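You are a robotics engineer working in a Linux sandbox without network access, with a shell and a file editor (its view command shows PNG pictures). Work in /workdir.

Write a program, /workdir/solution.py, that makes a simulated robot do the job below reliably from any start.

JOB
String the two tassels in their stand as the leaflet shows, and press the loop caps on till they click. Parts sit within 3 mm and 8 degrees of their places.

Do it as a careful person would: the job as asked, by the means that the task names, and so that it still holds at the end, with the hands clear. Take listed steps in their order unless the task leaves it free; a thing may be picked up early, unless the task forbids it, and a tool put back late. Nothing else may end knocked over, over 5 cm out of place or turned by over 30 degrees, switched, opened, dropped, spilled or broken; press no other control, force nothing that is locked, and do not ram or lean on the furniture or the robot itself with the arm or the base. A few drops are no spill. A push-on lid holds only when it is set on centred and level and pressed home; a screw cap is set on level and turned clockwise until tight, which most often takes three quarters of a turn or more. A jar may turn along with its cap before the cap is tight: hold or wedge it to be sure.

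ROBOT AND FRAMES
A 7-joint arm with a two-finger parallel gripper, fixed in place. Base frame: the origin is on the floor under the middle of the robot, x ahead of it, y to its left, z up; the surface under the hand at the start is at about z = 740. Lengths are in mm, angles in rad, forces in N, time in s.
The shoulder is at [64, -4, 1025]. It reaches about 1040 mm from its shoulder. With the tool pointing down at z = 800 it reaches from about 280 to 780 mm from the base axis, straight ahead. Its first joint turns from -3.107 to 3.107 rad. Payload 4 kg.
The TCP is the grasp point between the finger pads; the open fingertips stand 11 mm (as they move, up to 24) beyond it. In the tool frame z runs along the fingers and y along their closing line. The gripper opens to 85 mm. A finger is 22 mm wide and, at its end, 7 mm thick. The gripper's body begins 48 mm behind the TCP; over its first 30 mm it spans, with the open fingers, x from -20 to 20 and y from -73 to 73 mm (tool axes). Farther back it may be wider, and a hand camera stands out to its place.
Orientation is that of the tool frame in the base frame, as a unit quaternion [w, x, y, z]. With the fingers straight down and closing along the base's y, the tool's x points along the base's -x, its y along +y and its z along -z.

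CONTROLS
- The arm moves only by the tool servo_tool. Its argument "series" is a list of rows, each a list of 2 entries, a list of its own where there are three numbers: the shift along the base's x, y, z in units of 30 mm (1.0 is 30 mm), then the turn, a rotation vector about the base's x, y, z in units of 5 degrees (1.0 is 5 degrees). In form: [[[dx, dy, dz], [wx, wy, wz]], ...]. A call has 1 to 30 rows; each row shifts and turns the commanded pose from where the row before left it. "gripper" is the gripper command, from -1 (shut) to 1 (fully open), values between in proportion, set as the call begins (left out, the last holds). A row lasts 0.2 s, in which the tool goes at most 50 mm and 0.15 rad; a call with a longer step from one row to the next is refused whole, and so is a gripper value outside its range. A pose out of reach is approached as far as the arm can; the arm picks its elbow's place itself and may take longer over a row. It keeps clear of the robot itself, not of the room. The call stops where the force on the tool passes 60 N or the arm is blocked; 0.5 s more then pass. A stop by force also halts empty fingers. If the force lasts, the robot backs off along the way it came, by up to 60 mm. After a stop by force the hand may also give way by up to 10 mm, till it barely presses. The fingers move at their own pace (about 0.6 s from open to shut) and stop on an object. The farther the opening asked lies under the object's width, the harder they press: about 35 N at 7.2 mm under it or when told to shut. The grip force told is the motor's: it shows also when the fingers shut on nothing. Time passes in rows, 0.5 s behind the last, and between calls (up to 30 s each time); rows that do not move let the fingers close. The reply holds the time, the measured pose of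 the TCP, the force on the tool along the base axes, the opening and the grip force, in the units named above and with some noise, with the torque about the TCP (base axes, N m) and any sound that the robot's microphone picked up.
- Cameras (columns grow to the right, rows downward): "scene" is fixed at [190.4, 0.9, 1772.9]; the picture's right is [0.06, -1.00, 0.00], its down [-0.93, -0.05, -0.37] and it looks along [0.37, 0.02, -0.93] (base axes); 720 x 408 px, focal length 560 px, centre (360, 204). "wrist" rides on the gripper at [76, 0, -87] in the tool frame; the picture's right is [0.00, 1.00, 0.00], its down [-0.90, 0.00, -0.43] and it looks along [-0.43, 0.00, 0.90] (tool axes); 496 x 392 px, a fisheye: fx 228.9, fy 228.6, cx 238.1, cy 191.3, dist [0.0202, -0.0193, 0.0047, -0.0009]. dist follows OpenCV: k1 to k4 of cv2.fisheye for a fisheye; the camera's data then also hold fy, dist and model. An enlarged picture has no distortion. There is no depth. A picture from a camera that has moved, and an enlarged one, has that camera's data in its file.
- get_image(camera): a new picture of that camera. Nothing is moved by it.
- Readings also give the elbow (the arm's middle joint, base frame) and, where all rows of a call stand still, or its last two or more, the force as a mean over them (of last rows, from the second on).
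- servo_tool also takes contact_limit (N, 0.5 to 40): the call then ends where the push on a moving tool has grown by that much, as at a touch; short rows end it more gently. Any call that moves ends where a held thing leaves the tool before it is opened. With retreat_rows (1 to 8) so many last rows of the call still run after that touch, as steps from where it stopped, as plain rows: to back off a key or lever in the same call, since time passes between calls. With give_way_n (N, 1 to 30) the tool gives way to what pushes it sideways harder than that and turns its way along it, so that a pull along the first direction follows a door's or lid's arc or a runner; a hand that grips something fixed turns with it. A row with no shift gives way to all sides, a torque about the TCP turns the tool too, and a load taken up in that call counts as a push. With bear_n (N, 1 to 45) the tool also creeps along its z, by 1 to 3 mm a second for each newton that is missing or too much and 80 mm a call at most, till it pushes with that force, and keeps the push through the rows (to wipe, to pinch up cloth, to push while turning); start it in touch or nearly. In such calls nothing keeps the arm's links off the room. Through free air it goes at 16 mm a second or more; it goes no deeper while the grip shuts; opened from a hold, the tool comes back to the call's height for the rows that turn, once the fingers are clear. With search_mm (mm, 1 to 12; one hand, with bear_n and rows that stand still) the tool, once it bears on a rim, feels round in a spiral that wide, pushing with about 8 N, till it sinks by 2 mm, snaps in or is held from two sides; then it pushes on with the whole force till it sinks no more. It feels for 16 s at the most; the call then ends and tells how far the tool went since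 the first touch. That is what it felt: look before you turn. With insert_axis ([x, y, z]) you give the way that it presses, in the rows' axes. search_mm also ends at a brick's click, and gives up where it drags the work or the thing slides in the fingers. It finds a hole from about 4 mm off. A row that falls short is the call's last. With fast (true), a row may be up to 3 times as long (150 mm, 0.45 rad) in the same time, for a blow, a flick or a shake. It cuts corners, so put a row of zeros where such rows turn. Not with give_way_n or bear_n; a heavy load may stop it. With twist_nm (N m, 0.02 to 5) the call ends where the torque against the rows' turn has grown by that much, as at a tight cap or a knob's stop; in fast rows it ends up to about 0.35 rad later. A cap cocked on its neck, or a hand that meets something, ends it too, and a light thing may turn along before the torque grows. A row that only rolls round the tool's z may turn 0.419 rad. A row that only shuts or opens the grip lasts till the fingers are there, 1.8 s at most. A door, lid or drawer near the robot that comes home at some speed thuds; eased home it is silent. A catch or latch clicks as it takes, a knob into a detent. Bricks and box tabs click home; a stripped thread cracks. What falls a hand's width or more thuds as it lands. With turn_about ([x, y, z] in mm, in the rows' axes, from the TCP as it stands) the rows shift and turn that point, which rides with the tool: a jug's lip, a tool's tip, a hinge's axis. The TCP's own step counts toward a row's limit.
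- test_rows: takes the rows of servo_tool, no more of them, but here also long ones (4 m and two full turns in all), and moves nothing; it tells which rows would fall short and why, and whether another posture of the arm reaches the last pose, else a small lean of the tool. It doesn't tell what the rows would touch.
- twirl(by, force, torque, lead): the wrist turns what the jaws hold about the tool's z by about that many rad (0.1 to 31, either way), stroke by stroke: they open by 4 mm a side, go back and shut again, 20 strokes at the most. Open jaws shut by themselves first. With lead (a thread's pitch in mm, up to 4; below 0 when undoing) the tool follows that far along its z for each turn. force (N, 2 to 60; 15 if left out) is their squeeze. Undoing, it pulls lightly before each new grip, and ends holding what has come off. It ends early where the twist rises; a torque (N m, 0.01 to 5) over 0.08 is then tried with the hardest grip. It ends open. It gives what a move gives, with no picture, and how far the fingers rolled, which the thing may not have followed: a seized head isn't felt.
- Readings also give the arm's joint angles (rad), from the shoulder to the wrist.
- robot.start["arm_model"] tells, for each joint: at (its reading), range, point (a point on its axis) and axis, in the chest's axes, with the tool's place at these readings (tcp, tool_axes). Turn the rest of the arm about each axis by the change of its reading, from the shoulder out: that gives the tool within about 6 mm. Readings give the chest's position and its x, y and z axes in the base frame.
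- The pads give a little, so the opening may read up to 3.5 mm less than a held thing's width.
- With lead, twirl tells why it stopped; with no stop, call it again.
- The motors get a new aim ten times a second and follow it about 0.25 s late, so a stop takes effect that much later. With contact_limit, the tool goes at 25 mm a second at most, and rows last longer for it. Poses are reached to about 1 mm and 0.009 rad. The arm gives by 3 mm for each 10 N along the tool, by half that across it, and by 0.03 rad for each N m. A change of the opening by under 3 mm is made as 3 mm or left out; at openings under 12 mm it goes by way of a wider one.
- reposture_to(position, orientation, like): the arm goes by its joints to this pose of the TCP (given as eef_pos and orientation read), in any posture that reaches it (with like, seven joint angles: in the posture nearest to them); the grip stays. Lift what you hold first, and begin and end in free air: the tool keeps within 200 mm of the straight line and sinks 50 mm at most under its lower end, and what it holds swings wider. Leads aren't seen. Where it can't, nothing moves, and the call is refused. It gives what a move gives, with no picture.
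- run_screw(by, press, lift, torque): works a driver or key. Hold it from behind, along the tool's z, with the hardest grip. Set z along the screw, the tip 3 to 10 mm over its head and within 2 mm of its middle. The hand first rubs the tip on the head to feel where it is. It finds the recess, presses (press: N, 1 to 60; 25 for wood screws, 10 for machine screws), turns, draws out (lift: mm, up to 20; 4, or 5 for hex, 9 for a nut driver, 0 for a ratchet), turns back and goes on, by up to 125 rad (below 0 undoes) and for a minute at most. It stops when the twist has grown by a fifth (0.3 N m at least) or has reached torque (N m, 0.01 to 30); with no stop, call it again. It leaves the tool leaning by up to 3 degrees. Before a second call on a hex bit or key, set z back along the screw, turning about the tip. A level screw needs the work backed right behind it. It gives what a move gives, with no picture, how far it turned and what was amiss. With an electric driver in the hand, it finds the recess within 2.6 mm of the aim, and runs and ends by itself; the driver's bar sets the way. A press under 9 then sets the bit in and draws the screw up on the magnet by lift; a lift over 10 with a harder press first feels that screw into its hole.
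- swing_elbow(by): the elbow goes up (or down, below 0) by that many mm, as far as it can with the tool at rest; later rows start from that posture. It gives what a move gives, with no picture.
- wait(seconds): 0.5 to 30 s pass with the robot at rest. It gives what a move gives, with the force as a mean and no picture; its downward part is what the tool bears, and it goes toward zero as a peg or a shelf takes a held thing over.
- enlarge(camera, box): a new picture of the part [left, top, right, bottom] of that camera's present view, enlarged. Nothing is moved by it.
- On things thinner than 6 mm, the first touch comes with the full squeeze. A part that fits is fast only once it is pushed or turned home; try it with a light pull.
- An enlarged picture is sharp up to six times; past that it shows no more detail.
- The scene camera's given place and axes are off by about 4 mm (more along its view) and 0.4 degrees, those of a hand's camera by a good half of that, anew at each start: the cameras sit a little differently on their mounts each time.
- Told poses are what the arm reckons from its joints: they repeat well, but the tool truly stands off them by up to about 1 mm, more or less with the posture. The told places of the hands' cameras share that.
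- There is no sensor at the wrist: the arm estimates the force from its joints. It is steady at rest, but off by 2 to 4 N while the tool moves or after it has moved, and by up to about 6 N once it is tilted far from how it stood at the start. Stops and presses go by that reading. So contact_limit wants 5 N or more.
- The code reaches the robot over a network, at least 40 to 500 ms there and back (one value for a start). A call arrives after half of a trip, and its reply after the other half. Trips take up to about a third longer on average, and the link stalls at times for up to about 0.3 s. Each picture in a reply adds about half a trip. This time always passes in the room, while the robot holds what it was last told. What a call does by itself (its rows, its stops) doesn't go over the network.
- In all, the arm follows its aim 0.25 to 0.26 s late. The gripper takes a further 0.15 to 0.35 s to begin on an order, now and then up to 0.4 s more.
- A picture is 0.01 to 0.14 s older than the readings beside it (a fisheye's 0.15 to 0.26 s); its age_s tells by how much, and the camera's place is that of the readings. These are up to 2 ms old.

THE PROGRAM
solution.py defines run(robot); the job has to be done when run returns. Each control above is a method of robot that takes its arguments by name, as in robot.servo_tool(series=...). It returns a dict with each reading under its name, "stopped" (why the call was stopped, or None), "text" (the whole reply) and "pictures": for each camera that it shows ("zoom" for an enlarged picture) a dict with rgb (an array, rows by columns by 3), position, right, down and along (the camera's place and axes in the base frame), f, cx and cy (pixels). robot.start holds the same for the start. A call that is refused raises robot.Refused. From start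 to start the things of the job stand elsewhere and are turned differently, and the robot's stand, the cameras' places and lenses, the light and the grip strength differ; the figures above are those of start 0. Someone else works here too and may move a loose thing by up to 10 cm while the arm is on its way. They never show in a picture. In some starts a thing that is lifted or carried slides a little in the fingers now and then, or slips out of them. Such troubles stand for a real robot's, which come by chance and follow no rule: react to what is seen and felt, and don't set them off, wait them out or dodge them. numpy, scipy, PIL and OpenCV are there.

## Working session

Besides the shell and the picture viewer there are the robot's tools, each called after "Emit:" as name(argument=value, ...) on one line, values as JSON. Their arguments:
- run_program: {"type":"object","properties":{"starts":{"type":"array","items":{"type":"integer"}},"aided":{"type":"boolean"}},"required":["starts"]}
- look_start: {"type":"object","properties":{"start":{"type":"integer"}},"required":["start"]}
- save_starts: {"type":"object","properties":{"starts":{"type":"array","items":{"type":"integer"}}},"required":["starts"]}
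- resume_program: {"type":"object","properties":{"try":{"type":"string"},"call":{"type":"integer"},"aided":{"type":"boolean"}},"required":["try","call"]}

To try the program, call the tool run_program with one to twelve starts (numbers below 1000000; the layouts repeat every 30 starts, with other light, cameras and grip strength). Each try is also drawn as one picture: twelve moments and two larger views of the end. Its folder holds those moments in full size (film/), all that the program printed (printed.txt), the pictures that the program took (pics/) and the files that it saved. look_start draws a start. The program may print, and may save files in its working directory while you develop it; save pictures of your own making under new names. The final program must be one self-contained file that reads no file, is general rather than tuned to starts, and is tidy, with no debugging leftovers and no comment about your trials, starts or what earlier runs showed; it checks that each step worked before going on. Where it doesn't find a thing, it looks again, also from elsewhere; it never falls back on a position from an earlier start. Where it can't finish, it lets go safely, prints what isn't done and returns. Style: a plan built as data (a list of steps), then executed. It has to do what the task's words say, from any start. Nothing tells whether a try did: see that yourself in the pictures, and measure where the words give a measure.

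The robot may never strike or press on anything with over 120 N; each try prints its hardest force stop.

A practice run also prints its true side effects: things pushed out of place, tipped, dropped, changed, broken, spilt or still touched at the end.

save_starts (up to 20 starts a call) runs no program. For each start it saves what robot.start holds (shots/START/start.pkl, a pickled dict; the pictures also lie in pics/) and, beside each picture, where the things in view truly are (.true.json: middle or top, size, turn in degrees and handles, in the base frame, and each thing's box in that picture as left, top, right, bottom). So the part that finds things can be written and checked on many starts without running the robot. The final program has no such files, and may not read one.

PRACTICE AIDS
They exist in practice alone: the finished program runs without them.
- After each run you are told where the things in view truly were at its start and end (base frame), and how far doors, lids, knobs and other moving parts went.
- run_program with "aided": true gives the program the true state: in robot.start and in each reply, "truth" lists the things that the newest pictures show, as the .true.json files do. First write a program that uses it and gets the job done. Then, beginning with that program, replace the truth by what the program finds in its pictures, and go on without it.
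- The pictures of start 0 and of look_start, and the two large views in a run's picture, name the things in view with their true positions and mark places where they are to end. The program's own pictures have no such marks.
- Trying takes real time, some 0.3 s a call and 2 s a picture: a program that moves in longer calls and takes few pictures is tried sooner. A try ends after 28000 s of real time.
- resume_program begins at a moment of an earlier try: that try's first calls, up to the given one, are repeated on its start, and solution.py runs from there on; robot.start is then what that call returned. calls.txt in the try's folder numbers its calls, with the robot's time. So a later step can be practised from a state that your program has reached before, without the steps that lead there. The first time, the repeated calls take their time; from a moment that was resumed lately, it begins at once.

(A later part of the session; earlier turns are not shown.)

```bash
cd /workdir && cat src/p3_arm.py src/p4_bench.py
```

```text
# ---------------------------------------------------------------- the arm

CRUISE_Z = 1015.0       # an empty hand with its TCP at this height clears everything on the table
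UPPER_ARM, FOREARM, HAND_LENGTH = 420.8, 314.3, 309.5
WRIST_REACH = (275.0, 724.0)
WIDE_OPEN = 85.0
TOUCH = 6.0
CAMERA = Pose(np.array([[0, -0.9029, -0.4298], [1, 0, 0], [0, -0.4298, 0.9029]]), np.array([75.6, -0.5, -87.5]))
RAISED = {1: 0.0, 3: 1.5}       # shoulder and elbow angles at which the hand is high however the wrist turns
STILL = [[0.0, 0.0, 0.0], [0.0, 0.0, 0.0]]


class Arm:
    """Moves the tool by poses and takes pictures with its camera."""

    def __init__(self, robot):
        self.robot = robot
        self.model = {name: np.array(values) for name, values in robot.start["arm_model"].items()}
        self.chest = Pose(np.transpose(robot.start["chest axes"]), np.array(robot.start["chest position"]))
        self.shoulder = self.chest(self.model["point"][0] * [1, 1, 0])
        self.lens = robot.start["pictures"]["wrist"]
        self.mount = Pose(np.eye(3), np.zeros(3))       # the true camera in the frame of the told one
        self.cast = np.zeros(3, np.float32)
        self.clicks = 0
        self.note(robot.start)
        self.aim = self.pose

    def note(self, reply):
        self.reply = reply
        self.clicks += any(line.startswith("heard") and ("snap" in line or "click" in line)
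                           for line in reply["text"].splitlines())
        w, x, y, z = reply["orientation"]
        self.pose = Pose(Rotation.from_quat([x, y, z, w]).as_matrix(), np.array(reply["eef_pos"], float))

    def wrist(self, pose):
        return pose.at - HAND_LENGTH * pose.z - self.shoulder

    def posture(self, pose):
        """Joint angles with the elbow up that reach a pose, or None."""
        wrist = self.wrist(pose)
        distance, outward = np.linalg.norm(wrist), np.hypot(*wrist[:2])
        if not WRIST_REACH[0] < distance < WRIST_REACH[1] or outward < 200:
            return None
        elbow = np.arccos((distance ** 2 - UPPER_ARM ** 2 - FOREARM ** 2) / (2 * UPPER_ARM * FOREARM))
        swing = np.arctan2(wrist[1], wrist[0])
        lean = np.arctan2(outward, wrist[2]) - np.arctan2(FOREARM * np.sin(elbow), UPPER_ARM + FOREARM * np.cos(elbow))
        hand = Rotation.from_euler("ZY", [swing, lean + elbow]).as_matrix().T @ pose.axes * [-1, -1, 1]
        options = [(-np.arctan2(s * hand[1, 2], s * hand[0, 2]), s * np.arccos(np.clip(hand[2, 2], -1, 1)),
                    -np.arctan2(s * hand[2, 1], -s * hand[2, 0])) for s in (1, -1)]
        options = [q for q in options if np.all(np.abs(q) < (2.95, 1.97, 2.95))]
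        if not options:
            return None
        return np.r_[swing, lean, 0.0, elbow, min(options, key=lambda q: abs(q[0]) + abs(q[2]))]

    def pose_of(self, joints):
        """The tool's pose at some joint angles."""
        model, pose = self.model, self.chest
        for point, axis, change in zip(model["point"], model["axis"], joints - model["at"]):
            spin = Rotation.from_rotvec(change * axis).as_matrix()
            pose = pose @ Pose(spin, point - spin @ point)
        return pose @ Pose(model["tool_axes"].T, model["tcp"])

    def strain(self, pose):
        """How awkward a pose is to reach: about 0 if it is easy, and infinite if it is out of reach."""
        joints = self.posture(pose)
        if joints is None:
            return np.inf
        distance, (twist, bend, roll) = np.linalg.norm(self.wrist(pose)), np.abs(joints[4:])
        limits = ramp(-distance, -310, -275) + ramp(distance, 695, 725) + ramp(bend, 1.7, 2.0)
        return limits + 0.15 * (twist + roll) + ramp(twist, 2.3, 3.0) + ramp(roll, 2.3, 3.0)

    def above(self, pose, height):
        """A pose raised to a height, and drawn in if that takes it out of reach."""
        raised = pose.moved(UP * max(0.0, height - pose.at[2]))
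        wrist = self.wrist(raised)
        excess = np.hypot(*wrist[:2]) - np.sqrt((WRIST_REACH[1] - 8) ** 2 - wrist[2] ** 2)
        return raised.moved(-max(0.0, excess) * unit(wrist * [1, 1, 0]))

    def rows(self, path):
        return [[((b.at - a.at) / 30).tolist(),
                 (Rotation.from_matrix(b.axes @ a.axes.T).as_rotvec(degrees=True) / 5).tolist()]
                for a, b in zip([self.aim, *path], path)]

    def can_follow(self, path, onward):
        stride = -(-len(path) // (30 - len(onward)))
        return "fall short" not in self.robot.test_rows(series=self.rows([*path[::-stride][::-1], *onward]))["text"]

    def follow(self, path, **options):
        """Goes through the poses, one a row. True if nothing stopped it."""
        for first in range(0, len(path), 30):
            piece, start = path[first:first + 30], self.aim
            self.note(self.robot.servo_tool(series=self.rows(piece), **options))
            self.aim = piece[-1]
            if self.reply["stopped"] or np.linalg.norm(self.pose.at - self.aim.at) > 25:
                way = unit(self.aim.at - start.at)
                reached = start.moved(way * (way @ (self.pose.at - start.at)))
                self.aim = reached if "contact_limit" in options else self.pose
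                return False
        return True

    def line(self, goal, step=40.0):
        twist = Rotation.from_matrix(goal.axes @ self.aim.axes.T).as_rotvec()
        shift = goal.at - self.aim.at
        count = int(np.ceil(max(np.linalg.norm(shift) / step, np.linalg.norm(twist) / 0.12, 1)))
        return [Pose(Rotation.from_rotvec(twist * share).as_matrix() @ self.aim.axes, self.aim.at + shift * share)
                for share in np.arange(1, count + 1) / count]

    def arc(self, goal, step=40.0):
        """A path round the shoulder that keeps the wrist within reach and never winds the hand past its stop."""
        farthest = max(np.hypot(*self.wrist(pose)[:2]) for pose in (self.aim, goal))

        def polar(pose):
            offset, (azimuth, slant, roll) = pose.at - self.shoulder, hand_angles(pose.axes)
            twist = wrapped(azimuth - heading(self.wrist(pose)))
            nearest = min(np.hypot(*self.wrist(pose)[:2]), 330)
            return [heading(offset), np.hypot(*offset[:2]), offset[2], twist, slant, roll, nearest]

        def cartesian(bearing, radius, height, twist, slant, roll, nearest):
            ahead, aside, _ = HAND_LENGTH * hand_axes(twist, slant, roll)[:, 2]
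            ahead += np.clip(np.sqrt(max(radius ** 2 - aside ** 2, 0.0)) - ahead, nearest, max(farthest, 640))
            swing = bearing - heading((ahead, aside))
            at = self.shoulder + turn("Z", swing) @ (ahead, aside, height)
            return Pose(hand_axes(swing + twist, slant, roll), at)

        count = 1
        while True:
            path = [cartesian(*values) for values in np.linspace(polar(self.aim), polar(goal), count + 1)[1:]]
            longest = (np.linalg.norm(self.rows(path), axis=2) / (step / 30, step / 27)).max()
            if longest <= 1:
                return path
            count = int(count * longest) + 1

    def fly(self, path):
        """A move through free air."""
        if not self.follow(path):
            raise Setback(f"a move was cut short ({self.reply['stopped'] or 'out of reach'})")

    def go(self, goal, step=40.0):
        self.fly(self.line(goal, step))

    def feel(self, shift, step, limit):
        """A straight move that ends at a touch. True if it went all the way."""
        return self.follow(self.line(self.aim.moved(shift), step), contact_limit=limit)

    def settle(self, goal, tolerance=0.4):
        """Goes to a nearby pose and trims what the joints' coarse steps leave over."""
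        self.go(goal, 15.0)
        for _ in range(5):
            error = goal.at - self.pose.at
            if np.linalg.norm(error * [1, 1, 0.5]) < tolerance:
                break
            self.go(self.aim.moved(np.clip(0.75 * error, -2, 2)))

    def rise(self, height=CRUISE_Z, step=40.0):
        """Lifts the tool, and edges outward where the robot's own body is in the way."""
        for _ in range(4):
            if self.aim.at[2] > height - 2 or self.follow(self.line(self.above(self.aim, height), step)):
                return
            if self.reply["stopped"]:
                break
            self.feel(15 * unit(self.wrist(self.aim) * [1, 1, 0]), 5, TOUCH)
        raise Setback(f"the hand could not rise ({self.reply['stopped'] or 'out of reach'})")

    def swing(self, joints):
        """Goes to a posture by the joints. False if the robot finds no way there."""
        pose = self.pose_of(joints)
        x, y, z, w = Rotation.from_matrix(pose.axes).as_quat().tolist()
        try:
            self.note(self.robot.reposture_to(position=pose.at.tolist(), orientation=[w, x, y, z],
                                              like=joints.tolist()))
        except self.robot.Refused:
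            return False
        self.aim = self.pose
        if self.reply["stopped"]:
            raise Setback(f"a move was cut short ({self.reply['stopped']})")
        return True

    def reposture(self, goal):
        """Goes by the joints to a pose over a high one, into the elbow-up posture: at once, or else in stages."""
        ends = (self.posture(self.above(goal, goal.at[2] + extra)) for extra in (70, 35, 0))
        end = next((joints for joints in ends if joints is not None), None)
        self.rise(goal.at[2] + 70)
        if end is None or self.swing(end):
            return
        start = self.reply["joint angles"]
        raised = [[RAISED.get(index, angle) for index, angle in enumerate(joints)] for joints in (start, end)]
        for joints in dotted(np.array([start, *raised, end]), 1.0)[1:]:
            self.swing(joints)

    def travel(self, goal, onward=()):
        """Crosses over the table to a high pose, in a posture from which the onward poses can be reached."""
        self.rise(goal.at[2])
        if not self.can_follow(self.arc(goal), onward):
            self.reposture(goal)
            if not self.can_follow(self.arc(goal), onward):
                raise Setback("the arm finds no way to a pose")
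        self.fly(self.arc(goal))
        self.aim = self.aim.moved((self.pose.at - self.aim.at) / 2)     # summed rows drift

    def outlook(self, point, aside, height):
        """A high pose from which the camera looks down on a point, past the fingertips."""
        offset = point - self.shoulder
        lean = np.interp(np.hypot(*offset[:2]), (200, 420, 700, 950), (-18, 0, 0, 22))
        axes, sight = hand_axes(heading(offset), lean + 10), hand_axes(heading(offset), lean)[:, 2]
        camera = axes @ CAMERA.at
        at = point + sight * (height + camera[2] - point[2]) / sight[2] - camera + aside * axes[:, 1]
        return self.above(Pose(axes, at), height)

    def overlook(self, point, aside=0.0, height=CRUISE_Z):
        """Takes the empty hand over a point, and unwinds the arm if it has become twisted."""
        goal = self.outlook(point, aside, height)
        self.travel(goal)
        joints = self.reply["joint angles"]
        if abs(joints[2]) > 0.9 or abs(joints[4]) > 1.7:
            self.reposture(goal)
            self.travel(goal)

    def open_to(self, width):
        self.note(self.robot.servo_tool(series=[STILL] * 2, gripper=float(np.clip(2 * width / WIDE_OPEN - 1, -1, 1))))

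    def grips(self, width):
        """Whether the fingers are pressing on something about so wide."""
        return self.reply["grasp_force"] > 8 and -6.5 < self.reply["opening"] - width < 4

    def fingers(self):
        """What of the hand shows in its camera, as solids."""
        return list(self.pose(hand_corners(self.reply["opening"])[:7]))

    def look(self, point, radius):
        """An enlarged picture of what lies within a radius of a point."""
        x, y, z = (self.pose @ CAMERA).local(point)
        scale = self.lens["f"] * np.arctan2(np.hypot(x, y), z) / (np.hypot(x, y) + 1e-9)
        size = np.array(self.lens["rgb"].shape[1::-1])
        half = max(size[0] / 12, self.lens["f"] * np.arctan(radius / np.linalg.norm([x, y, z])))
        centre = np.clip([self.lens["cx"] + scale * x, self.lens["cy"] + scale * y], half, size - half)
        self.note(self.robot.wait(seconds=0.5))
        reply = self.robot.enlarge(camera="wrist", box=np.r_[centre - half, centre + half].tolist())
        return View(reply["pictures"]["zoom"], self.mount, self.cast)

    def look_from_two_sides(self, point, radius):
        self.overlook(point, -50)
        first = self.look(point, radius)
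        self.go(self.aim.moved(100 * self.aim.axes[:, 1]))
        return [first, self.look(point, radius)]


# ---------------------------------------------------------------- the table

def oblong(points):
    """The frame (x across it, away from the robot) and half sizes of the least rectangle round some points."""
    (x, y), size, angle = cv2.minAreaRect(points[:, :2].astype(np.float32))
    outward = heading((x, y))
    angle = outward + wrapped(angle + 90 * (size[0] > size[1]) - outward, 180)
    return Pose(turn("Z", angle), np.array([x, y, MAT_Z])), np.sort(size) / 2


def within(frame, half, points):
    """Which points lie over a rectangle."""
    return np.all(np.abs(frame.local(points)[..., :2]) < half, axis=-1)


def clearance(points, spot):
    """How near to a spot some points come, seen from above."""
    return np.linalg.norm((points - spot)[:, :2], axis=1).min()


def spot_mat(views):
    """The rough frame of the mat, or None. The arm may cut it into several patches."""
    trials = []
    for count in (1, 2, 3):
        patches = [view.on_level(patch, MAT_Z) for view in views for patch in view.patches("felt", 7)[:count]]
        patches = [patch for patch in patches if cv2.contourArea(patch[:, :2].astype(np.float32)) > 30000 / count]
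        if patches:
            frame, half = oblong(np.vstack(patches))
            trials.append((frame, 1 - np.abs(half / (MAT_HALF - MAT_BORDER) - 1).max()))
    frame, match = best_match(trials or [(None, 0.0)])
    return frame if match > 0.65 else None


def mat_edges(pose, view):
    return [curve_edges(view, pose(rectangle(MAT_HALF - MAT_BORDER, 0.0, 12)), colour="felt")]


def leaflet_edges(pose, view):
    """The lower part of the leaflet's outline, and its picture of the stand from above."""
    face = pose @ Pose(turn("Y", LEAFLET_LEAN - 90), np.zeros(3))
    outline = rectangle((LEAFLET_LENGTH / 2, LEAFLET_HALF), 0.0, 6) + (LEAFLET_LENGTH / 2, 0, 0)
    return [curve_edges(view, face(outline)).where(outline[:, 0] < 120),
            curve_edges(view, face(rectangle((24.5, 69.5), 0.0, 4) + (43, -128.5, 0)), colour="walnut")]


def spot_stand(view, mat):
    """The rough frame of the stand, or None."""
    for patch in view.patches("walnut", 9):
        frame, half = oblong(view.on_level(patch, MAT_Z + STAND_PLATE))
        if np.all(np.abs(half - STAND_HALF) < 12) and within(mat, MAT_HALF, frame.at):
            return frame
    return None


def stand_edges(pose, view):
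    """The outline of the stand's plate, and of each socket its rim, its chamfer and what shows of its floor."""
    edges = [curve_edges(view, pose(rectangle(STAND_HALF, STAND_PLATE, 5)), colour="walnut")]
    for y in SOCKET_Y:
        outer, inner, chamfer, floor = (pose(ring(radius, z, 48) + (0, y, 0)) for radius, z in SOCKET_RINGS)
        edges[0] = edges[0].where(~overlaps(view, edges[0].points, outer))
        edges += [curve_edges(view, circle) for circle in (outer, inner, chamfer)]
        edges.append(curve_edges(view, floor).where(overlaps(view, floor, chamfer)))
    return edges


class Bench:
    """What is known of the table: mat, stand and leaflet, the loose parts, and the tassels so far."""

    def __init__(self, mat, stand, leaflet):
        self.mat, self.stand, self.leaflet = mat, stand, leaflet
        self.card = leaflet(np.vstack([dotted(LEAFLET_SECTION, 9) + (0, y, 0)
                                       for y in np.linspace(-LEAFLET_HALF, LEAFLET_HALF, 48)]))
        rims = [stand(ring(*SOCKET_RINGS[0], 36) + (0, y, 0)) for y in SOCKET_Y]
        self.fixtures = np.vstack([self.card, stand(rectangle(STAND_HALF, STAND_PLATE, 6)), *rims])
        self.loose = []
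        self.tassels = ([], [])

    def level(self, points, margin=0.0):
        """The height of what lies under points: table, mat, stand or leaflet."""
        x, y, _ = np.moveaxis(self.stand.local(points), -1, 0)
        on_socket = np.hypot(x, np.abs(y) - SOCKET_Y[0]) < SOCKET_RINGS[0][0] + margin
        on_plate, on_mat = within(self.stand, STAND_HALF + margin, points), within(self.mat, MAT_HALF + margin, points)
        x, y, _ = np.moveaxis(self.leaflet.local(points), -1, 0)
        on_card = (np.abs(y) < LEAFLET_HALF + margin) & (x > -margin)
        card_z = TABLE_Z + (x + margin) / np.tan(np.radians(LEAFLET_LEAN))
        return np.select([on_socket, on_plate, on_mat, on_card],
                         [MAT_Z + STAND_TOP, MAT_Z + STAND_PLATE, MAT_Z, card_z], TABLE_Z)

    def ground(self, view, patch, kind):
        """The middle of a part that lies on the ground and shows as a patch."""
        spot = view.on_level(patch.mean(axis=0), MAT_Z + kind.height / 2)
        return view.on_level(patch.mean(axis=0), min(self.level(spot), MAT_Z + STAND_PLATE) + kind.height / 2)

    def in_the_open(self, view, point):
        """Whether a part can be seen at a point; the leaflet's pictures of parts seem to lie behind it."""
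        behind = self.leaflet.local(point)[0] > 10 and overlaps(view, [point], self.card)[0]
        return within(self.mat, TABLE_HALF, point) and not behind

    def seat(self, kind, side):
        """Where a part belongs."""
        tassel = self.tassels[side]
        foot = tassel[0].pose.at if tassel else self.stand((0.0, SOCKET_Y[side], STAND_PLATE))
        return Pose(self.stand.axes, foot + seat_height(kind) * UP)

    def solids(self, parts=()):
        """The solids of the tassels and of some more parts."""
        return [solid for part in (*parts, *self.tassels[0], *self.tassels[1]) for solid in part.solids]

    def obstacles(self, excepted):
        """Points on all that the hand has to keep clear of."""
        parts = [part for part in (*self.loose, *self.tassels[0], *self.tassels[1]) if part not in excepted]
        return np.vstack([self.fixtures, *(part.points for part in parts)])

    def forget(self, spot):
        self.loose = [part for part in self.loose if np.linalg.norm(part.middle - spot) > 19]

    def note(self, part):
        self.forget(part.middle)
        self.loose.append(part)

    def take_in(self, view, fingers):
        """Notes the loose parts in a wide picture, and forgets those that it shows to have gone."""
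        for part in list(self.loose):
            body, others = part.solids[0], self.solids(other for other in self.loose if other is not part)
            if (view.shows(body).all() and view.filled(part.kind.colour, view.project(body)) < 0.05
                    and not (view.cover([body]) & view.cover(others + fingers)).any()):
                self.loose.remove(part)
        for part in spot_parts(view, self.ground, self.solids() + fingers):
            if self.in_the_open(view, part.middle):
                self.note(part)

    def traces(self, kind, view, fingers):
        """Where a part may lie half hidden: at patches of its colour that no noted part accounts for."""
        scale = view.f / (view.camera.at[2] - MAT_Z)
        spots = [self.ground(view, patch, kind)
                 for patch in view.without(self.solids(self.loose) + fingers).patches(kind.colour, 6 * scale)
                 if 0.5 < cv2.contourArea(patch) / (kind.radius * scale) ** 2 < 6]
        return [Part.along(kind, spot, UP) for spot in spots if self.in_the_open(view, spot)]

    def at_rest(self, part, views):
        """A measured part, fitted again as standing or lying on level ground, where it nearly does so."""
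        if part.kind.reversible and part.pose.z[2] < 0:
            part = part.flipped()
        flat = self.level(part.points, 2).max() == self.level(part.middle, -4)
        frame = turn("Z", heading(part.pose.z))
        if part.tilt < (18 if flat else 7):
            tilt = 0.0
        elif flat and part.kind is CAP and abs(part.tilt - 90) < 10:
            tilt = 90.0
        else:
            return part
        rested = part.turned(frame @ turn("Y", tilt - part.tilt) @ frame.T @ part.pose.axes)
        gap = rested.solids[0][:, 2].min() - self.level(rested.middle)
        if abs(gap) > 6:
            return part
        slack = ((4.0, 4.0, 0.01), (15.0 if tilt else 0.01, 0.01, 10.0))
        return refine(Part(part.kind, rested.pose.moved(-gap * UP)), views, (2.5, 1.5, 1, 0.7), slack, frame)[0]
```

```bash
cd /workdir && cat src/p5_planner.py
```

```text
# ---------------------------------------------------------------- planning grasps

SKY_Z = 990.0           # nothing on the table reaches higher
CARRY_Z = 795.0         # no loose bead reaches higher
CARRY_STEP = 18.0
SPARE = 12.0            # how much wider than a part the fingers open round it
BEST_SLANT = {SKIRT: 56.0, CAP: 56.0}       # of the fingers against a part's axis
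BEAD_SLANT = 38.0

# Places on a finger pad, from the middle of its tip, and how far within its edges each one lies.
PAD_SPOTS = np.array(list(product(np.arange(-9.5, 9.6, 0.5), [0.0], -np.arange(1.5, 8.1, 0.5))))
PAD_MARGINS = np.sort([11 - np.abs(PAD_SPOTS[:, 0]), -PAD_SPOTS[:, 2]], axis=0).T @ (0.95, 0.05)


@dataclass
class Grasp:
    """How a part is held."""
    kind: Kind
    grip: Pose          # the part in the tool frame
    width: float

    def tool(self, part_pose):
        return part_pose @ self.grip.inverse()

    def part(self, tool):
        return Part(self.kind, tool @ self.grip)

    def hang(self, tool):
        """How far the part, and how far the hand, reach below the TCP."""
        return np.array([tool.at[2] - points[..., 2].min()
                         for points in (self.part(tool).points, tool(hand_corners(self.width)))])


class Planner:
    """Chooses how to hold parts, so that the arm reaches both ends of their way and the hand touches nothing else."""

    def __init__(self, arm, bench):
        self.arm, self.bench = arm, bench
        self.failures = []      # the tool's poses in grasps that did not come off

    def aloft(self, grasp, tool):
        return self.arm.above(tool, max(CRUISE_Z, SKY_Z + grasp.hang(tool).max()))

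    def low_way(self, grasp, goal):
        """A gentle path to a place over a pose, on which a held part is lifted no higher than it has to be."""
        held, obstacles = Part(grasp.kind, grasp.grip).points, self.bench.obstacles([])
        boxes = np.vstack([hand_boxes(grasp.width), [(held.min(axis=0), held.max(axis=0))]])
        obstacles = obstacles[obstacles[:, 2] > CARRY_Z - 10]
        path = [self.arm.aim]
        for pose in self.arm.arc(Pose(goal.axes, np.r_[goal.at[:2], path[0].at[2]]), CARRY_STEP):
            pose = pose.moved(UP * (max(path[-1].at[2], CARRY_Z + grasp.hang(pose).max()) - pose.at[2]))
            ceiling = self.aloft(grasp, pose).at[2]
            while pose.at[2] < ceiling and (self.arm.posture(pose) is None
                                            or hand_gap(boxes, pose.local(obstacles)) < 25):
                pose = pose.moved(CARRY_STEP / 2 * UP)
            while path[-1].at[2] < pose.at[2] - CARRY_STEP:
                path.append(path[-1].moved(CARRY_STEP * UP))
            path.append(pose)
        return path[1:]

    def descent(self, grasp, tool):
        """The way down to a part: high over it, with the fingers just over it, and round it."""
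        closing = tool.axes[:, 1]
        depth = grasp.part(tool).solids[0][:, 2].max() - tool(hand_corners(grasp.width)[:2])[..., 2].min()
        hover = tool.moved(unit(UP - closing[2] * closing) * (depth + 18))
        return [self.aloft(grasp, hover), hover, tool]

    def descent_cost(self, grasp, tool, obstacles):
        high, hover, _ = way = self.descent(grasp, tool)
        strain = max(self.arm.strain(pose) for pose in way)
        body = tool(hand_corners(grasp.width + SPARE)[4:])
        x, y, _ = self.bench.mat.local(body).T
        by_a_wall = x.max() > TABLE_HALF[0] or np.abs(y).max() > TABLE_HALF[1]
        if strain == np.inf or by_a_wall or np.min(body[..., 2] - self.bench.level(body, 40).clip(max=MAT_Z)) < 8:
            return np.inf
        boxes, gap = hand_boxes(grasp.width + SPARE), np.inf
        obstacles = obstacles[np.linalg.norm((obstacles - tool((0, 0, -130)))[:, :2], axis=1) < 300]
        for at in dotted(np.array([tool.at, hover.at, high.at]), 30):
            gap = min(gap, hand_gap(boxes, Pose(tool.axes, at).local(obstacles[obstacles[:, 2] > at[2] - 60])))
            if gap < 2:
                return np.inf
        return strain + 6 * ramp(-gap, -14, -2) ** 2

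    def holds(self, part, direct):
        """Ways to put the fingers round a part, likeliest first: cost, tool axes, part, z of the grip, width."""
        kind, bearing = part.kind, heading(part.middle - self.arm.shoulder)
        best = BEST_SLANT.get(kind, BEAD_SLANT)
        variants = [(0.0, part)] + [(0.0, part.flipped())] * (kind.reversible and direct)
        if kind in (BALL, SMALL) and not direct:
            variants += [(10.0, part.turned(np.eye(3)))]
        if kind is CAP:
            variants += [(1.5, part.turned(turn("Z", skew) @ part.pose.axes)) for skew in (-12, 12)]
        slants = wrapped(best + np.arange(0, 360, 6))
        if direct:
            slants = slants[(-56 < slants) & (slants < 105)]
        angles = np.array(list(product(range(0, 360, 10), slants)))
        hands = turn("ZY", angles * [1, -1]) * [1, -1, -1]
        options = []
        for extra, variant in variants:
            tilt = angle_between(variant.pose.z, UP)
            frame = turn("ZY", [heading(variant.pose.z) if 1 < tilt < 179 else bearing, tilt])
            costs = extra + 0.05 * np.abs(wrapped(angles[:, 1] - best))
            options += [(cost, axes, variant, kind.waist, kind.width) for cost, axes in zip(costs, frame @ hands)]
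        if not direct and kind is not SKIRT:
            length = part.pose.local(part.points)[:, 2].max()
            endwise = part.pose.axes @ turn("ZX", list(product(range(0, 360, 6), (90, -90))))
            options += [(8.0, axes, part, length / 2, length) for axes in endwise]
        options = [(cost + 6 * abs(axes[2, 1]), axes, *rest) for cost, axes, *rest in options
                   if axes[2, 2] < -0.3 and abs(axes[2, 1]) < 0.6]
        return sorted(options, key=lambda option: option[0])

    def deepest(self, part, axes, waist, width, direct):
        """The grasp that has a part farthest within the pads while they clear the ground, and by how much."""
        ys = np.linspace(width / 2, (width + SPARE) / 2 + 7.5, 3)
        finger = [*product((-11, 0, 11), ys, (0, -8)), *product((-11, 11), ys[::2], (-16, -24, -32)),
                  *product((-7, 7), [ys[-1] + 7.5], [-6])]
        pads = np.vstack([finger, np.multiply(finger, (1, -1, 1))]) @ axes.T
        tips = part.pose(waist * UP) - PAD_SPOTS @ axes.T
        points = tips[:, None] + pads
        fits = np.min(points[..., 2] - self.bench.level(points, 2.2), axis=1) > 1.1
        if direct:
            fits &= np.min((points - part.pose.at) @ part.pose.z, axis=1) > (-2.0 if part.kind is CAP else 0.8)
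        best = (PAD_MARGINS * fits).argmax()
        tool = Pose(axes, tips[best] - fingertip(width) * axes[:, 2])
        return Grasp(part.kind, tool.inverse() @ part.pose, width), PAD_MARGINS[best] * fits[best]

    def grasp(self, part, side=None):
        """The best grasp of a loose part, or None; given a side, one with which it can be seated there."""
        direct, obstacles = side is not None, self.bench.obstacles([part])
        least, chosen, seatings = np.inf, None, {}
        for cost, axes, variant, waist, width in self.holds(part, direct):
            if cost >= least:
                break
            if cost + self.arm.strain(Pose(axes, part.middle - 17 * axes[:, 2])) >= least:
                continue
            grasp, margin = self.deepest(variant, axes, waist, width, direct)
            cost += 0.4 * max(0.0, min(part.kind.waist / 2, 5) - margin) ** 2
            if margin < 1.5 or cost >= least or hand_gap(hand_boxes(width)[6:], Part(part.kind, grasp.grip).points) < 5:
                continue
            tool = grasp.tool(variant.pose)
            cost += self.descent_cost(grasp, tool, obstacles) + sum(tool.resembles(old) for old in self.failures)
            if direct and cost < least:
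                key = tuple(grasp.grip.z.round(2))
                if key not in seatings:
                    seatings[key] = self.seating(grasp, side)[0]
                cost += seatings[key]
            if cost < least:
                least, chosen = cost, (grasp, tool)
        return chosen

    def approach(self, grasp, tool):
        """The way to a seat: two poses from which the camera sees past the held part, and one over the seat."""
        kind = grasp.kind
        over = tool.moved((entry_depth(kind) + 12) * UP)
        back = np.cross(tool.axes[:, 1], UP) * np.sign(tool.axes[2, 0] + 0.3)
        shift = 60 * back + 30 * UP if kind is SKIRT else 45 * back
        return [over.moved(shift + aside * tool.axes[:, 1]) for aside in (-40, 40)] + [over]

    def seating(self, grasp, side):
        """The cost and the tool's pose of the best way to seat a held part; the cost is infinite if there is none."""
        seat, tassel = self.bench.seat(grasp.kind, side), self.bench.tassels[side]
        boxes, obstacles = hand_boxes(grasp.width + SPARE), self.bench.obstacles(tassel)
        obstacles = obstacles[obstacles[:, 2] > seat.at[2] - 90]
        tools = [grasp.tool(seat.spun(yaw)) for yaw in range(0, 360, 10)]
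        least, chosen = np.inf, None
        if any(hand_gap(boxes[4:], tools[0].local(part.points)) < 4 for part in tassel):
            return least, chosen
        for strain, tool in sorted(((self.arm.strain(tool), tool) for tool in tools), key=lambda pair: pair[0]):
            if strain >= least:
                break
            way = [*self.approach(grasp, tool), tool]
            gap = min(hand_gap(boxes, pose.local(obstacles)) for pose in way)
            cost = max(self.arm.strain(pose) for pose in way) + 4 * ramp(-gap, -16, -5) ** 2
            if gap > 5 and cost < least:
                least, chosen = cost, tool
        return least, chosen

    def laying(self, grasp, side):
        """The tool's pose that lays a held part on a free spot, from where it can be taken to a side; or None."""
        def unrest(slant):
            tool = Pose(hand_axes(0.0, slant), np.zeros(3))
            tilt, (part, hand) = grasp.part(tool).tilt, grasp.hang(tool)
            on_its_side = abs(tilt - grasp.kind.flank) + 10 * (grasp.kind.width / grasp.kind.height) ** 2
            return min(tilt, on_its_side) + 5 * max(0.0, hand - part) + 0.02 * abs(slant - 20)

        bench, obstacles = self.bench, self.bench.obstacles([])
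        slant = min(range(-38, 62), key=unrest)
        spots = bench.mat(list(product(range(-290, 100, 60), range(-360, 361, 60), [0])))
        spots = [spot for spot in spots if np.ptp(bench.level(spot + ring(45.0, 0.0, 16))) == 0
                 and clearance(obstacles, spot) > 55]
        spots.sort(key=lambda spot: abs(np.hypot(*(spot - self.arm.shoulder)[:2]) - 540))
        for spot, twist in product(spots[:12], (0, 30, -30, 60, -60, 90, -90, 130, -130)):
            tool = Pose(hand_axes(heading(spot - self.arm.shoulder) + twist, slant), spot)
            tool = tool.moved(UP * (bench.level(spot) - spot[2] + max(grasp.hang(tool) + (0.7, 1.2))))
            part = grasp.part(tool)
            if (min(clearance(obstacles, point) for point in part.points[::7]) > 12
                    and self.descent_cost(grasp, tool, obstacles) < np.inf
                    and (side is None or self.grasp(part, side))):
                return tool
        return None

    def slides(self, part, obstacles):
        """Shifts by which a part can slide into a freer place, first those that leave it most in the open."""
        bench, options = self.bench, []

        def room(spot):
            if within(bench.stand, STAND_HALF + 2, spot):       # the way off it leads on between the sockets
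                return -10.0 - clearance(bench.stand([(STAND_HALF[0], 0.0, 0.0)]), spot)
            return min(clearance(obstacles, spot), 45.0)

        for way in ring(1.0, 0.0, 36) @ bench.stand.axes.T:
            for length in np.cumsum(np.geomspace(3, 20, 28)):
                points, gain = part.points + length * way, room(part.middle + length * way) - room(part.middle)
                if np.any(bench.level(points, -1.5) > points[:, 2] + 3):
                    break
                if gain > 8:
                    options.append((0.05 * length - gain, length * way))
        return [shift for _, shift in sorted(options, key=lambda option: option[0])]

    def nudge(self, part):
        """How shut fingers push a hemmed-in part toward the open: from high up, behind it, to the end; or None."""
        arm, bench, obstacles = self.arm, self.bench, self.bench.obstacles([part])
        boxes, corners = hand_boxes(0.0), hand_corners(0.0)

        def free(tool):
            near = obstacles[np.linalg.norm(obstacles - tool((0, 0, -150)), axis=1) < 230]
            return arm.posture(tool) is not None and hand_gap(boxes, tool.local(near)) > 2.5

        @cache
        def starts(bearing):
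            """Poses behind the part with an edge of the fingertips square to a bearing."""
            way, across, _ = turn("Z", bearing).T
            found = []
            for aside, lean, tilt, spin in product((0, 5, -5), (0, 15, -15, 30, -30), (0, 20, 35, 48, 56), range(4)):
                axes = turn("ZX", [bearing, lean]) @ hand_axes(0.0, tilt) @ turn("Z", 90 * spin)
                tool = Pose(axes, part.middle - fingertip(0.0) * axes[:, 2] + aside * across)
                tool = tool.moved(way * (np.min(part.points @ way) - np.max(tool(corners[:4]) @ way) - 4))
                swept = np.array([tool(corners), tool(corners) + part.kind.width * way])
                tool = tool.moved(UP * (np.max(bench.level(swept, 2) - swept[..., 2]) + 2.5))
                if tool(corners[:2])[..., 2].min() < part.middle[2] + 2 and free(tool):
                    found.append(tool)
            return found

        for shift in self.slides(part, obstacles):
            for start in starts(round(heading(shift), 1)):
                stroke = [arm.above(start, CRUISE_Z + 30), start, start.moved(shift + 5 * unit(shift))]
                if all(free(Pose(start.axes, at)) for at in dotted(np.array([pose.at for pose in stroke]), 12)[::-1]):
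                    return stroke
        return None
```

```bash
cd /workdir && cat src/p6_job.py
```

```text
# ---------------------------------------------------------------- the job

ATTEMPTS = 10
PRESS = 52.0
SQUEEZE = 12.0          # how far under a part's width the fingers are told to shut
SURVEY_Z = 1085.0
# Spots on the table, in the mat's frame, over which the hand looks for parts.
NEAR_SPOTS = [(20, 0), (20, 310), (-230, 310), (-230, 0), (-230, -310), (20, -310)]
FAR_SPOTS = [(-100, -520), (170, -430), (-100, -150), (90, -130), (90, 130), (-100, 150), (170, 430), (-100, 520)]


class Job:
    def __init__(self, robot):
        self.robot = robot
        self.arm = Arm(robot)
        self.bench = self.planner = None
        self.grasp = None
        self.clicks = 0         # how many had been heard before the cap in hand
        self.attempt = 0        # how often the present step has been tried before
        self.offsets = np.zeros((2, 3))     # how far off its reckoned place each tassel was last seen

    # -------- finding things

    def locate_mat(self):
        """The mat's rough frame, from the scene camera or else from a sweep of the hand."""
        picture = self.robot.get_image(camera="scene")["pictures"]["scene"]
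        scene = View(picture, cast=View(picture).colour_cast())
        mat = spot_mat([scene])
        if mat is None:
            bearing = heading(scene.on_level(scene.centre, MAT_Z))
            spots = [turn("Z", bearing + aside) @ (600, 0, MAT_Z) for aside in (-36, -12, 12, 36)]
            mat = spot_mat([self.look_wide(spot) for spot in spots])
        if mat is None:
            raise Setback("the mat is not in sight")
        return mat

    def look_wide(self, spot):
        self.arm.overlook(spot, height=SURVEY_Z)
        return self.arm.look(spot, 250)

    def calibrate(self, mat):
        """Finds the tint of the light, and how the wrist camera sits on the hand."""
        arm = self.arm
        for x, y in ((-180, 0), (0, 250), (0, -250)):
            arm.mount, arm.cast = None, 0.0
            arm.cast = self.look_wide(mat((x, y, 0))).colour_cast()
            view = arm.look(arm.pose.at, 55)
            arm.mount, match = camera_mount(view, arm.pose, arm.reply["opening"])
            if match > 0.8:
                return
        raise Setback("the fingers are not clear in the picture")

    def survey(self, step):
        """Finds the mat, the stand and the loose parts."""
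        arm = self.arm
        arm.open_to(WIDE_OPEN)
        mat = self.locate_mat()
        self.calibrate(mat)
        views, fingers = zip(*((self.look_wide(mat((x, y, 0))), arm.fingers()) for x, y in NEAR_SPOTS))
        level = ((20.0, 20.0, 0.01), (0.01, 0.01, 3.0))
        mat, _ = fit(spot_mat(views) or mat, views, mat_edges, (15, 8, 4, 2), level)
        stand = next(filter(None, (spot_stand(view, mat) for view in views)), None)
        if stand is None:
            raise Setback("the stand is not in sight")
        close_views = arm.look_from_two_sides(stand(STAND_PLATE * UP), 135)
        stand, match = fit(stand, close_views, stand_edges, (5, 3, 2, 1), level)
        if match < 0.4:
            raise Setback("the stand is not clear in the pictures")
        behind = [mat.axes @ (MAT_HALF[0] + 20, y, TABLE_Z - MAT_Z) for y in range(-120, 121, 20)]
        leaflet, _ = fit_from(behind, mat, views, leaflet_edges, (20, 12, 6, 3, 1.5), level)
        self.bench = Bench(mat, stand, leaflet)
        self.planner = Planner(arm, self.bench)
        for view, hand in zip(views, fingers):
            self.bench.take_in(view, hand)

    def sightings(self, kind, near):
        """Yields parts of a kind: first those already noted, then what a search of the table turns up."""
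        arm, bench, traces, tried = self.arm, self.bench, [], []
        spots = [spot for group in (NEAR_SPOTS, FAR_SPOTS) for spot in
                 sorted(bench.mat([(x, y, 0) for x, y in group]), key=lambda spot: np.linalg.norm(spot - arm.pose.at))]
        while True:
            fresh = [part for part in (*bench.loose, *traces)
                     if part.kind is kind and all(np.linalg.norm(part.middle - spot) > 15 for spot in tried)]
            if fresh:
                part = min(fresh, key=lambda part: (part in traces, np.linalg.norm(part.middle - near)))
                tried.append(part.middle)
                yield part
            elif spots:
                view = self.look_wide(spots.pop(0))
                bench.take_in(view, arm.fingers())
                traces += bench.traces(kind, view, arm.fingers())
            else:
                return

    def measure(self, sighting):
        """A closer look at a part and its neighbours. Returns the part, or None if it is not there."""
        arm, bench, kind = self.arm, self.bench, sighting.kind
        views = arm.look_from_two_sides(sighting.middle, 110 if kind is SKIRT else 45)
        bench.take_in(arm.look(sighting.middle, 190), arm.fingers())
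        bench.forget(sighting.middle)
        clear = [view.without(bench.solids(bench.loose)) for view in views]
        part, match = recognise(kind, clear, sighting.middle)
        if match < 0.6:
            return None
        part = bench.at_rest(part, clear)
        bench.note(part)
        return part if all(view.shows(part.solids[0]).all() for view in views) else None

    # -------- taking and laying down

    def fetch(self, kind, side):
        """Takes up a part, held so that it can be seated; one that lies awkwardly is first laid down better."""
        awkward = []
        for sighting in self.sightings(kind, self.bench.seat(kind, side).at):
            part = self.measure(sighting)
            if part is None:
                continue
            choice = self.planner.grasp(part, side)
            if choice is None and (detour := self.planner.grasp(part)):
                self.pick(part, *detour)
                part = self.measure(self.lay_down(side))
                choice = part and self.planner.grasp(part, side)
            elif choice is None and (stroke := self.planner.nudge(part)):
                self.push(part, *stroke)
                raise Setback(f"the {kind.name} had to be pushed into the open")
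            if choice:
                self.pick(part, *choice)
                return
            awkward.append(part)
        self.bench.loose = [part for part in self.bench.loose if part.kind.colour != kind.colour or part.kind is SKIRT]
        raise Setback(f"no {kind.name} is " + ("within the hand's reach" if awkward else "in sight"))

    def pick(self, part, grasp, tool):
        arm, kind = self.arm, part.kind
        high, hover, _ = self.planner.descent(grasp, tool)
        self.planner.failures.append(tool)
        arm.open_to(grasp.width + SPARE)
        arm.travel(high, [hover, tool])
        arm.go(hover, 25)
        view = arm.look(part.middle, kind.radius + 12)
        seen, match = best_match(refine(part, [view], (*first, 2, 1, 0.7), (4.0, 0.1)) for first in ([7, 5, 5], [3]))
        shift, sight = seen.middle - part.middle, view.camera.at - part.middle
        shift -= np.clip(shift[2], 0.0, 2.0) * sight / max(sight[2], 50)    # blur makes a part look a little nearer
        if match < 0.55 or np.linalg.norm(shift) > 8:
            raise Setback(f"the {kind.name} is no longer where it was")
        tool = tool.moved(shift)
        arm.go(hover.moved(shift))
        if arm.feel(tool.at - arm.aim.at, 5, TOUCH + 2):
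            arm.settle(tool, 0.6)
        elif arm.pose.at[2] - tool.at[2] < 2.5:
            arm.go(arm.aim.moved(1.2 * UP))
        else:
            raise Setback(f"the fingers met something on their way to the {kind.name}")
        arm.open_to(grasp.width - SQUEEZE)
        if not arm.grips(grasp.width):
            raise Setback(f"the fingers did not close on the {kind.name} as expected")
        self.grasp = replace(grasp, grip=grasp.grip.moved(arm.pose.local(tool.at) * [1, 0, 1]))
        self.bench.forget(part.middle)
        arm.go(hover.moved(shift), 10)
        self.check_grip()
        self.planner.failures.pop()

    def push(self, part, high, start, end):
        """Slides a part over the ground with the shut fingers."""
        arm = self.arm
        arm.open_to(0.0)
        arm.travel(high, [start, end])
        if arm.feel(start.at - arm.aim.at, 5, TOUCH + 2):
            arm.feel(end.at - start.at, 4, TOUCH + 4)
            self.bench.forget(part.middle)
            self.bench.note(Part(part.kind, part.pose.moved(arm.aim.at - start.at)))
            arm.feel(start.at - arm.aim.at, 5, 3 * TOUCH)
        arm.go(high, 15)
        arm.open_to(WIDE_OPEN)

    def carry(self, goal, onward):
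        """Takes the held part to a pose, in a posture from which the onward poses can be reached."""
        arm, planner, onward = self.arm, self.planner, [goal, *onward]
        path = planner.low_way(self.grasp, goal)
        if arm.can_follow(path, onward):
            arm.fly(path)
        else:
            arm.rise(planner.aloft(self.grasp, arm.aim).at[2], CARRY_STEP)
            arm.travel(planner.aloft(self.grasp, goal), onward)
        arm.go(goal, CARRY_STEP)

    def check_grip(self):
        if not self.arm.grips(self.grasp.width):
            raise Setback(f"the {self.grasp.kind.name} has left the fingers")

    def look_at_held(self):
        """Measures how the part sits in the fingers by now."""
        arm, kind = self.arm, self.grasp.kind
        view = arm.look(self.grasp.part(arm.pose).middle, 75 if kind is SKIRT else kind.radius + 10)
        self.check_grip()
        part, match = find_held(self.grasp.part(arm.pose), view, arm.pose, arm.reply["opening"])
        if match < 0.5:
            raise Setback(f"the {kind.name} is not clear in the fingers")
        self.grasp = Grasp(kind, arm.pose.inverse() @ part.pose, self.grasp.width)

    def let_go(self):
        """Opens the fingers and lifts them clear. Returns the part as it was left."""
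        arm, grasp = self.arm, self.grasp
        part = grasp.part(arm.pose)
        arm.open_to(grasp.width + SPARE)
        self.grasp = None
        high, hover, _ = self.planner.descent(grasp, arm.aim)
        arm.go(hover, 15)
        arm.rise(high.at[2], 30)
        arm.open_to(WIDE_OPEN)
        return part

    def lay_down(self, side=None):
        """Lays the held part on a free spot of the table, and returns it."""
        arm = self.arm
        tool = self.planner.laying(self.grasp, side) or self.planner.laying(self.grasp, None)
        if tool is None:
            raise Setback(f"there is no free spot for the {self.grasp.kind.name}")
        self.carry(self.planner.descent(self.grasp, tool)[1], [tool])
        if not arm.feel(tool.at - arm.aim.at, 4, TOUCH):
            arm.go(arm.aim.moved(UP))
        part = self.let_go()
        self.bench.note(part)
        return part

    # -------- seating parts

    def look_past_held(self, point, radius):
        arm = self.arm
        return arm.look(point, radius).without(arm.fingers() + self.grasp.part(arm.pose).solids)

    def locate_socket(self, views, side):
        stand, match = fit_from([np.zeros(3), *5 * directions(12)], self.bench.stand, views, stand_edges,
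                                (4, 2.5, 1.5, 1, 0.7), (3.0, 0.01))
        if match < 0.5:
            raise Setback("the socket is not clear in the pictures")
        return stand((0.0, SOCKET_Y[side], STAND_TOP))

    def locate_stem(self, views, kind, side):
        skirt, profile = self.bench.tassels[side][0].pose, stem_profile(max(seat_height(kind), STEM_TOP - 25))

        def edges(pose, view):
            outline = outline_edges(view, pose(lathe(profile, 16)), 60)
            outline = outline.where(pose.local(outline.points)[:, 2] > profile[0, 1] + 1)
            return [outline, replace(outline, colour="yellow")]     # what lies behind it may be yellow too

        stem, match = fit_from([np.zeros(3), *ring(2.5, 0.0, 6), *ring(5.0, 0.0, 10)], skirt, views, edges,
                               (1.5, 1.5, 1, 0.6, 0.6), (3.0, 0.5), STEM_TOP * UP)
        if match < 0.5:
            raise Setback("the stem is not clear in the pictures")
        return stem(STEM_TOP * UP)

    def line_up(self, kind, side):
        """Brings a part just over its socket or stem. Returns the tool's pose at which it is seated."""
        if self.grasp is None:
            self.fetch(kind, side)
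        arm, planner = self.arm, self.planner
        _, tool = planner.seating(self.grasp, side)
        if tool is None:
            self.lay_down(side)
            raise Setback(f"the {kind.name} sat badly in the fingers")
        first, second, over = planner.approach(self.grasp, tool)
        depth, seat = entry_depth(kind), self.bench.seat(kind, side)
        mouth = seat(depth * UP)
        radius = 45 if kind is SKIRT else 25
        self.carry(first, [second, over, tool])
        views = [self.look_past_held(mouth, radius)]
        arm.go(second, CARRY_STEP)
        views.append(self.look_past_held(mouth, radius))
        self.look_at_held()
        mouth = self.locate_socket(views, side) if kind is SKIRT else self.locate_stem(views, kind, side)
        held = self.grasp.part(tool)
        if kind.reversible and held.pose.z[2] < 0:
            held = held.flipped()
            self.grasp.grip = tool.inverse() @ held.pose
        if held.tilt > 10:
            raise Setback(f"the {kind.name} has turned in the fingers")
        seated = self.grasp.tool(Pose(axes_along(held.pose.z).T @ held.pose.axes, mouth - depth * UP))
        arm.go(seated.moved((depth + 12) * UP), 20)
        arm.settle(seated.moved((depth + 3) * UP))
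        return seated

    def lower(self, seated, height, enough, step):
        """Lowers the held part to a height over its seat, or till it touches. True if it got low enough."""
        for _ in range(2):
            self.arm.feel((seated.at[2] + height - self.arm.pose.at[2]) * UP, step, TOUCH)
            self.check_grip()
            if self.arm.pose.at[2] - seated.at[2] < enough:
                return True
        return False

    def set_in(self, step):
        """Stands a skirt in its socket, or puts a part on its stem."""
        kind, depth = step.kind, entry_depth(step.kind)
        if self.attempt and self.grasp is None and self.confirm(step):
            return
        if self.attempt % 3 == 2 and self.grasp:
            self.lay_down(step.side)
            if not any(self.bench.tassels):     # an empty stand may have been moved
                self.survey(step)
        seated = self.line_up(kind, step.side)
        if not self.lower(seated, max(depth - 10, 0.5), depth - (3.5 if kind is CAP else 7), 2):
            raise Setback(f"the {kind.name} caught on its way in")
        if kind is not CAP and not self.lower(seated, 1.0, 7 if kind is SKIRT else depth - kind.height, 5):
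            raise Setback(f"the {kind.name} stuck short of its place")
        if self.arm.reply["stopped"]:
            self.arm.go(self.arm.aim.moved(0.5 * UP))
        self.let_go()
        if not self.confirm(step):
            raise Setback(f"the {kind.name} is not seen in its place")

    def inspect(self, kind, side):
        """The part that two pictures show in its place, or None."""
        seat = Part(kind, self.bench.seat(kind, side))
        views = self.arm.look_from_two_sides(seat.middle, kind.radius + 15)
        part, match = best_match(refine_any_roll(Part(kind, seat.pose.moved(shift)), views, (4, 2.5, 2, 1.5, 1, 1),
                                                 (3.0, (1.0, 1.0, 15.0))) for shift in (0.0, self.offsets[side]))
        if match < 0.4 or np.any(np.abs(part.middle - seat.middle - self.offsets[side]) > (4, 4, 6)):
            return None
        self.offsets[side] = part.middle - seat.middle
        return part

    def confirm(self, step):
        """Counts a part to its tassel if it is seen in its place."""
        if self.inspect(step.kind, step.side) is None:
            return False
        self.bench.tassels[step.side].append(Part(step.kind, self.bench.seat(step.kind, step.side)))
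        return True

    def loop_twist(self, cap):
        """How far a cap's loop is turned from the line of the stand."""
        return wrapped(heading(cap.pose.axes[:, 0]) - heading(self.bench.stand.axes[:, 0]), 180)

    def take_loop(self, cap):
        """Grips a cap's loop from above, with the fingertips over its shoulder, and turns it into line."""
        arm, twist, width = self.arm, self.loop_twist(cap), 2 * LOOP_WIRE
        at = cap.pose(CAP.height * UP) + (fingertip(width) + 2.0) * UP
        tools = [Pose(self.bench.stand.axes @ hand_axes(azimuth, 0.0), at) for azimuth in (90, -90)]
        tool = min(tools, key=lambda tool: arm.strain(tool) + arm.strain(tool.spun(-twist)))
        turned = tool.spun(-twist)
        arm.open_to(2 * LOOP_RADIUS + SPARE)
        arm.travel(arm.above(turned, CRUISE_Z), [turned, tool])
        arm.go(turned, 8)
        seen, match = refine(cap, [arm.look(cap.middle, 30)], (2.5, 1.5, 1), ((2.0, 2.0, 0.1), 0.1))
        if match < 0.4:
            raise Setback("the cap is not clear between the fingers")
        arm.settle(turned.moved(seen.middle - cap.middle))
        arm.open_to(0.0)
        if not arm.grips(width):
            raise Setback("the fingers did not close on the loop as expected")
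        arm.go(Pose(tool.axes, arm.aim.at))

    def press_till_click(self):
        arm, start = self.arm, self.arm.aim
        unloaded = arm.reply["wrist_force"][2]
        while (arm.clicks == self.clicks and arm.reply["wrist_force"][2] - unloaded < PRESS
               and start.at[2] - arm.pose.at[2] < 9):
            arm.go(arm.aim.moved(-1.2 * UP))
        arm.go(start, 4)

    def press_on(self, step):
        """Turns a cap's loop as the leaflet shows it, and presses the cap on till it clicks."""
        arm, cap = self.arm, self.inspect(CAP, step.side)
        if cap is None:
            self.bench.tassels[step.side][KINDS.index(CAP):] = []
            self.set_in(step)
            raise Setback("the cap had to be set on again")
        self.take_loop(cap)
        self.press_till_click()
        arm.open_to(2 * LOOP_RADIUS + SPARE)
        arm.rise()
        arm.open_to(WIDE_OPEN)
        if arm.clicks == self.clicks:
            raise Setback("the cap did not click")
        cap = self.inspect(CAP, step.side)
        if cap is None or abs(self.loop_twist(cap)) > 6:
            raise Setback("the cap is not seen sitting as the leaflet shows")
        self.clicks = arm.clicks

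    def stand_clear(self, step):
        if self.grasp:
            self.lay_down()
        self.arm.rise(SURVEY_Z)

    # -------- carrying out the plan

    def recover(self):
        """After a setback: lifts the hand clear, with the part if it still has it."""
        arm = self.arm
        arm.note(self.robot.wait(seconds=1.0))
        if self.grasp and arm.reply["grasp_force"] > 8:
            arm.rise(self.planner.aloft(self.grasp, arm.aim).at[2], CARRY_STEP)
            return
        if self.grasp or arm.reply["grasp_force"] > 8:
            arm.open_to(arm.reply["opening"] + SQUEEZE + SPARE)
        self.grasp = None
        arm.rise()
        arm.open_to(WIDE_OPEN)

    def carry_out(self, step, troubled=False):
        """Tries a step till it is done. False if it could not be."""
        for self.attempt in range(ATTEMPTS):
            try:
                if troubled or self.attempt:
                    self.recover()
                step.action(self, step)
                return True
            except (Setback, self.robot.Refused) as setback:
                print(f"{step.text}: {setback}")
        return False


@dataclass(frozen=True)
class Step:
    text: str
    action: callable
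    kind: Kind = None
    side: int = None


SIDES = tuple(enumerate(("left", "right")))
PLAN = [
    Step("find the stand and the parts", Job.survey),
    *(Step(f"stand a skirt in the {name} socket", Job.set_in, SKIRT, side) for side, name in SIDES),
    *(Step(f"string the {name} {kind.name}", Job.set_in, kind, side) for kind in BEADS for side, name in SIDES),
    *(Step(f"{verb} the {name} loop cap on", action, CAP, side)
      for side, name in SIDES for verb, action in (("set", Job.set_in), ("press", Job.press_on))),
    Step("take the hand clear", Job.stand_clear),
]


def run(robot):
    job = Job(robot)
    for index, step in enumerate(PLAN):
        if not job.carry_out(step):
            job.carry_out(PLAN[-1], troubled=True)
            print("Not done:", "; ".join(left.text for left in PLAN[index:-1] or PLAN[-1:]))
            return
    print("Both tassels are strung, and both caps have clicked.")
```

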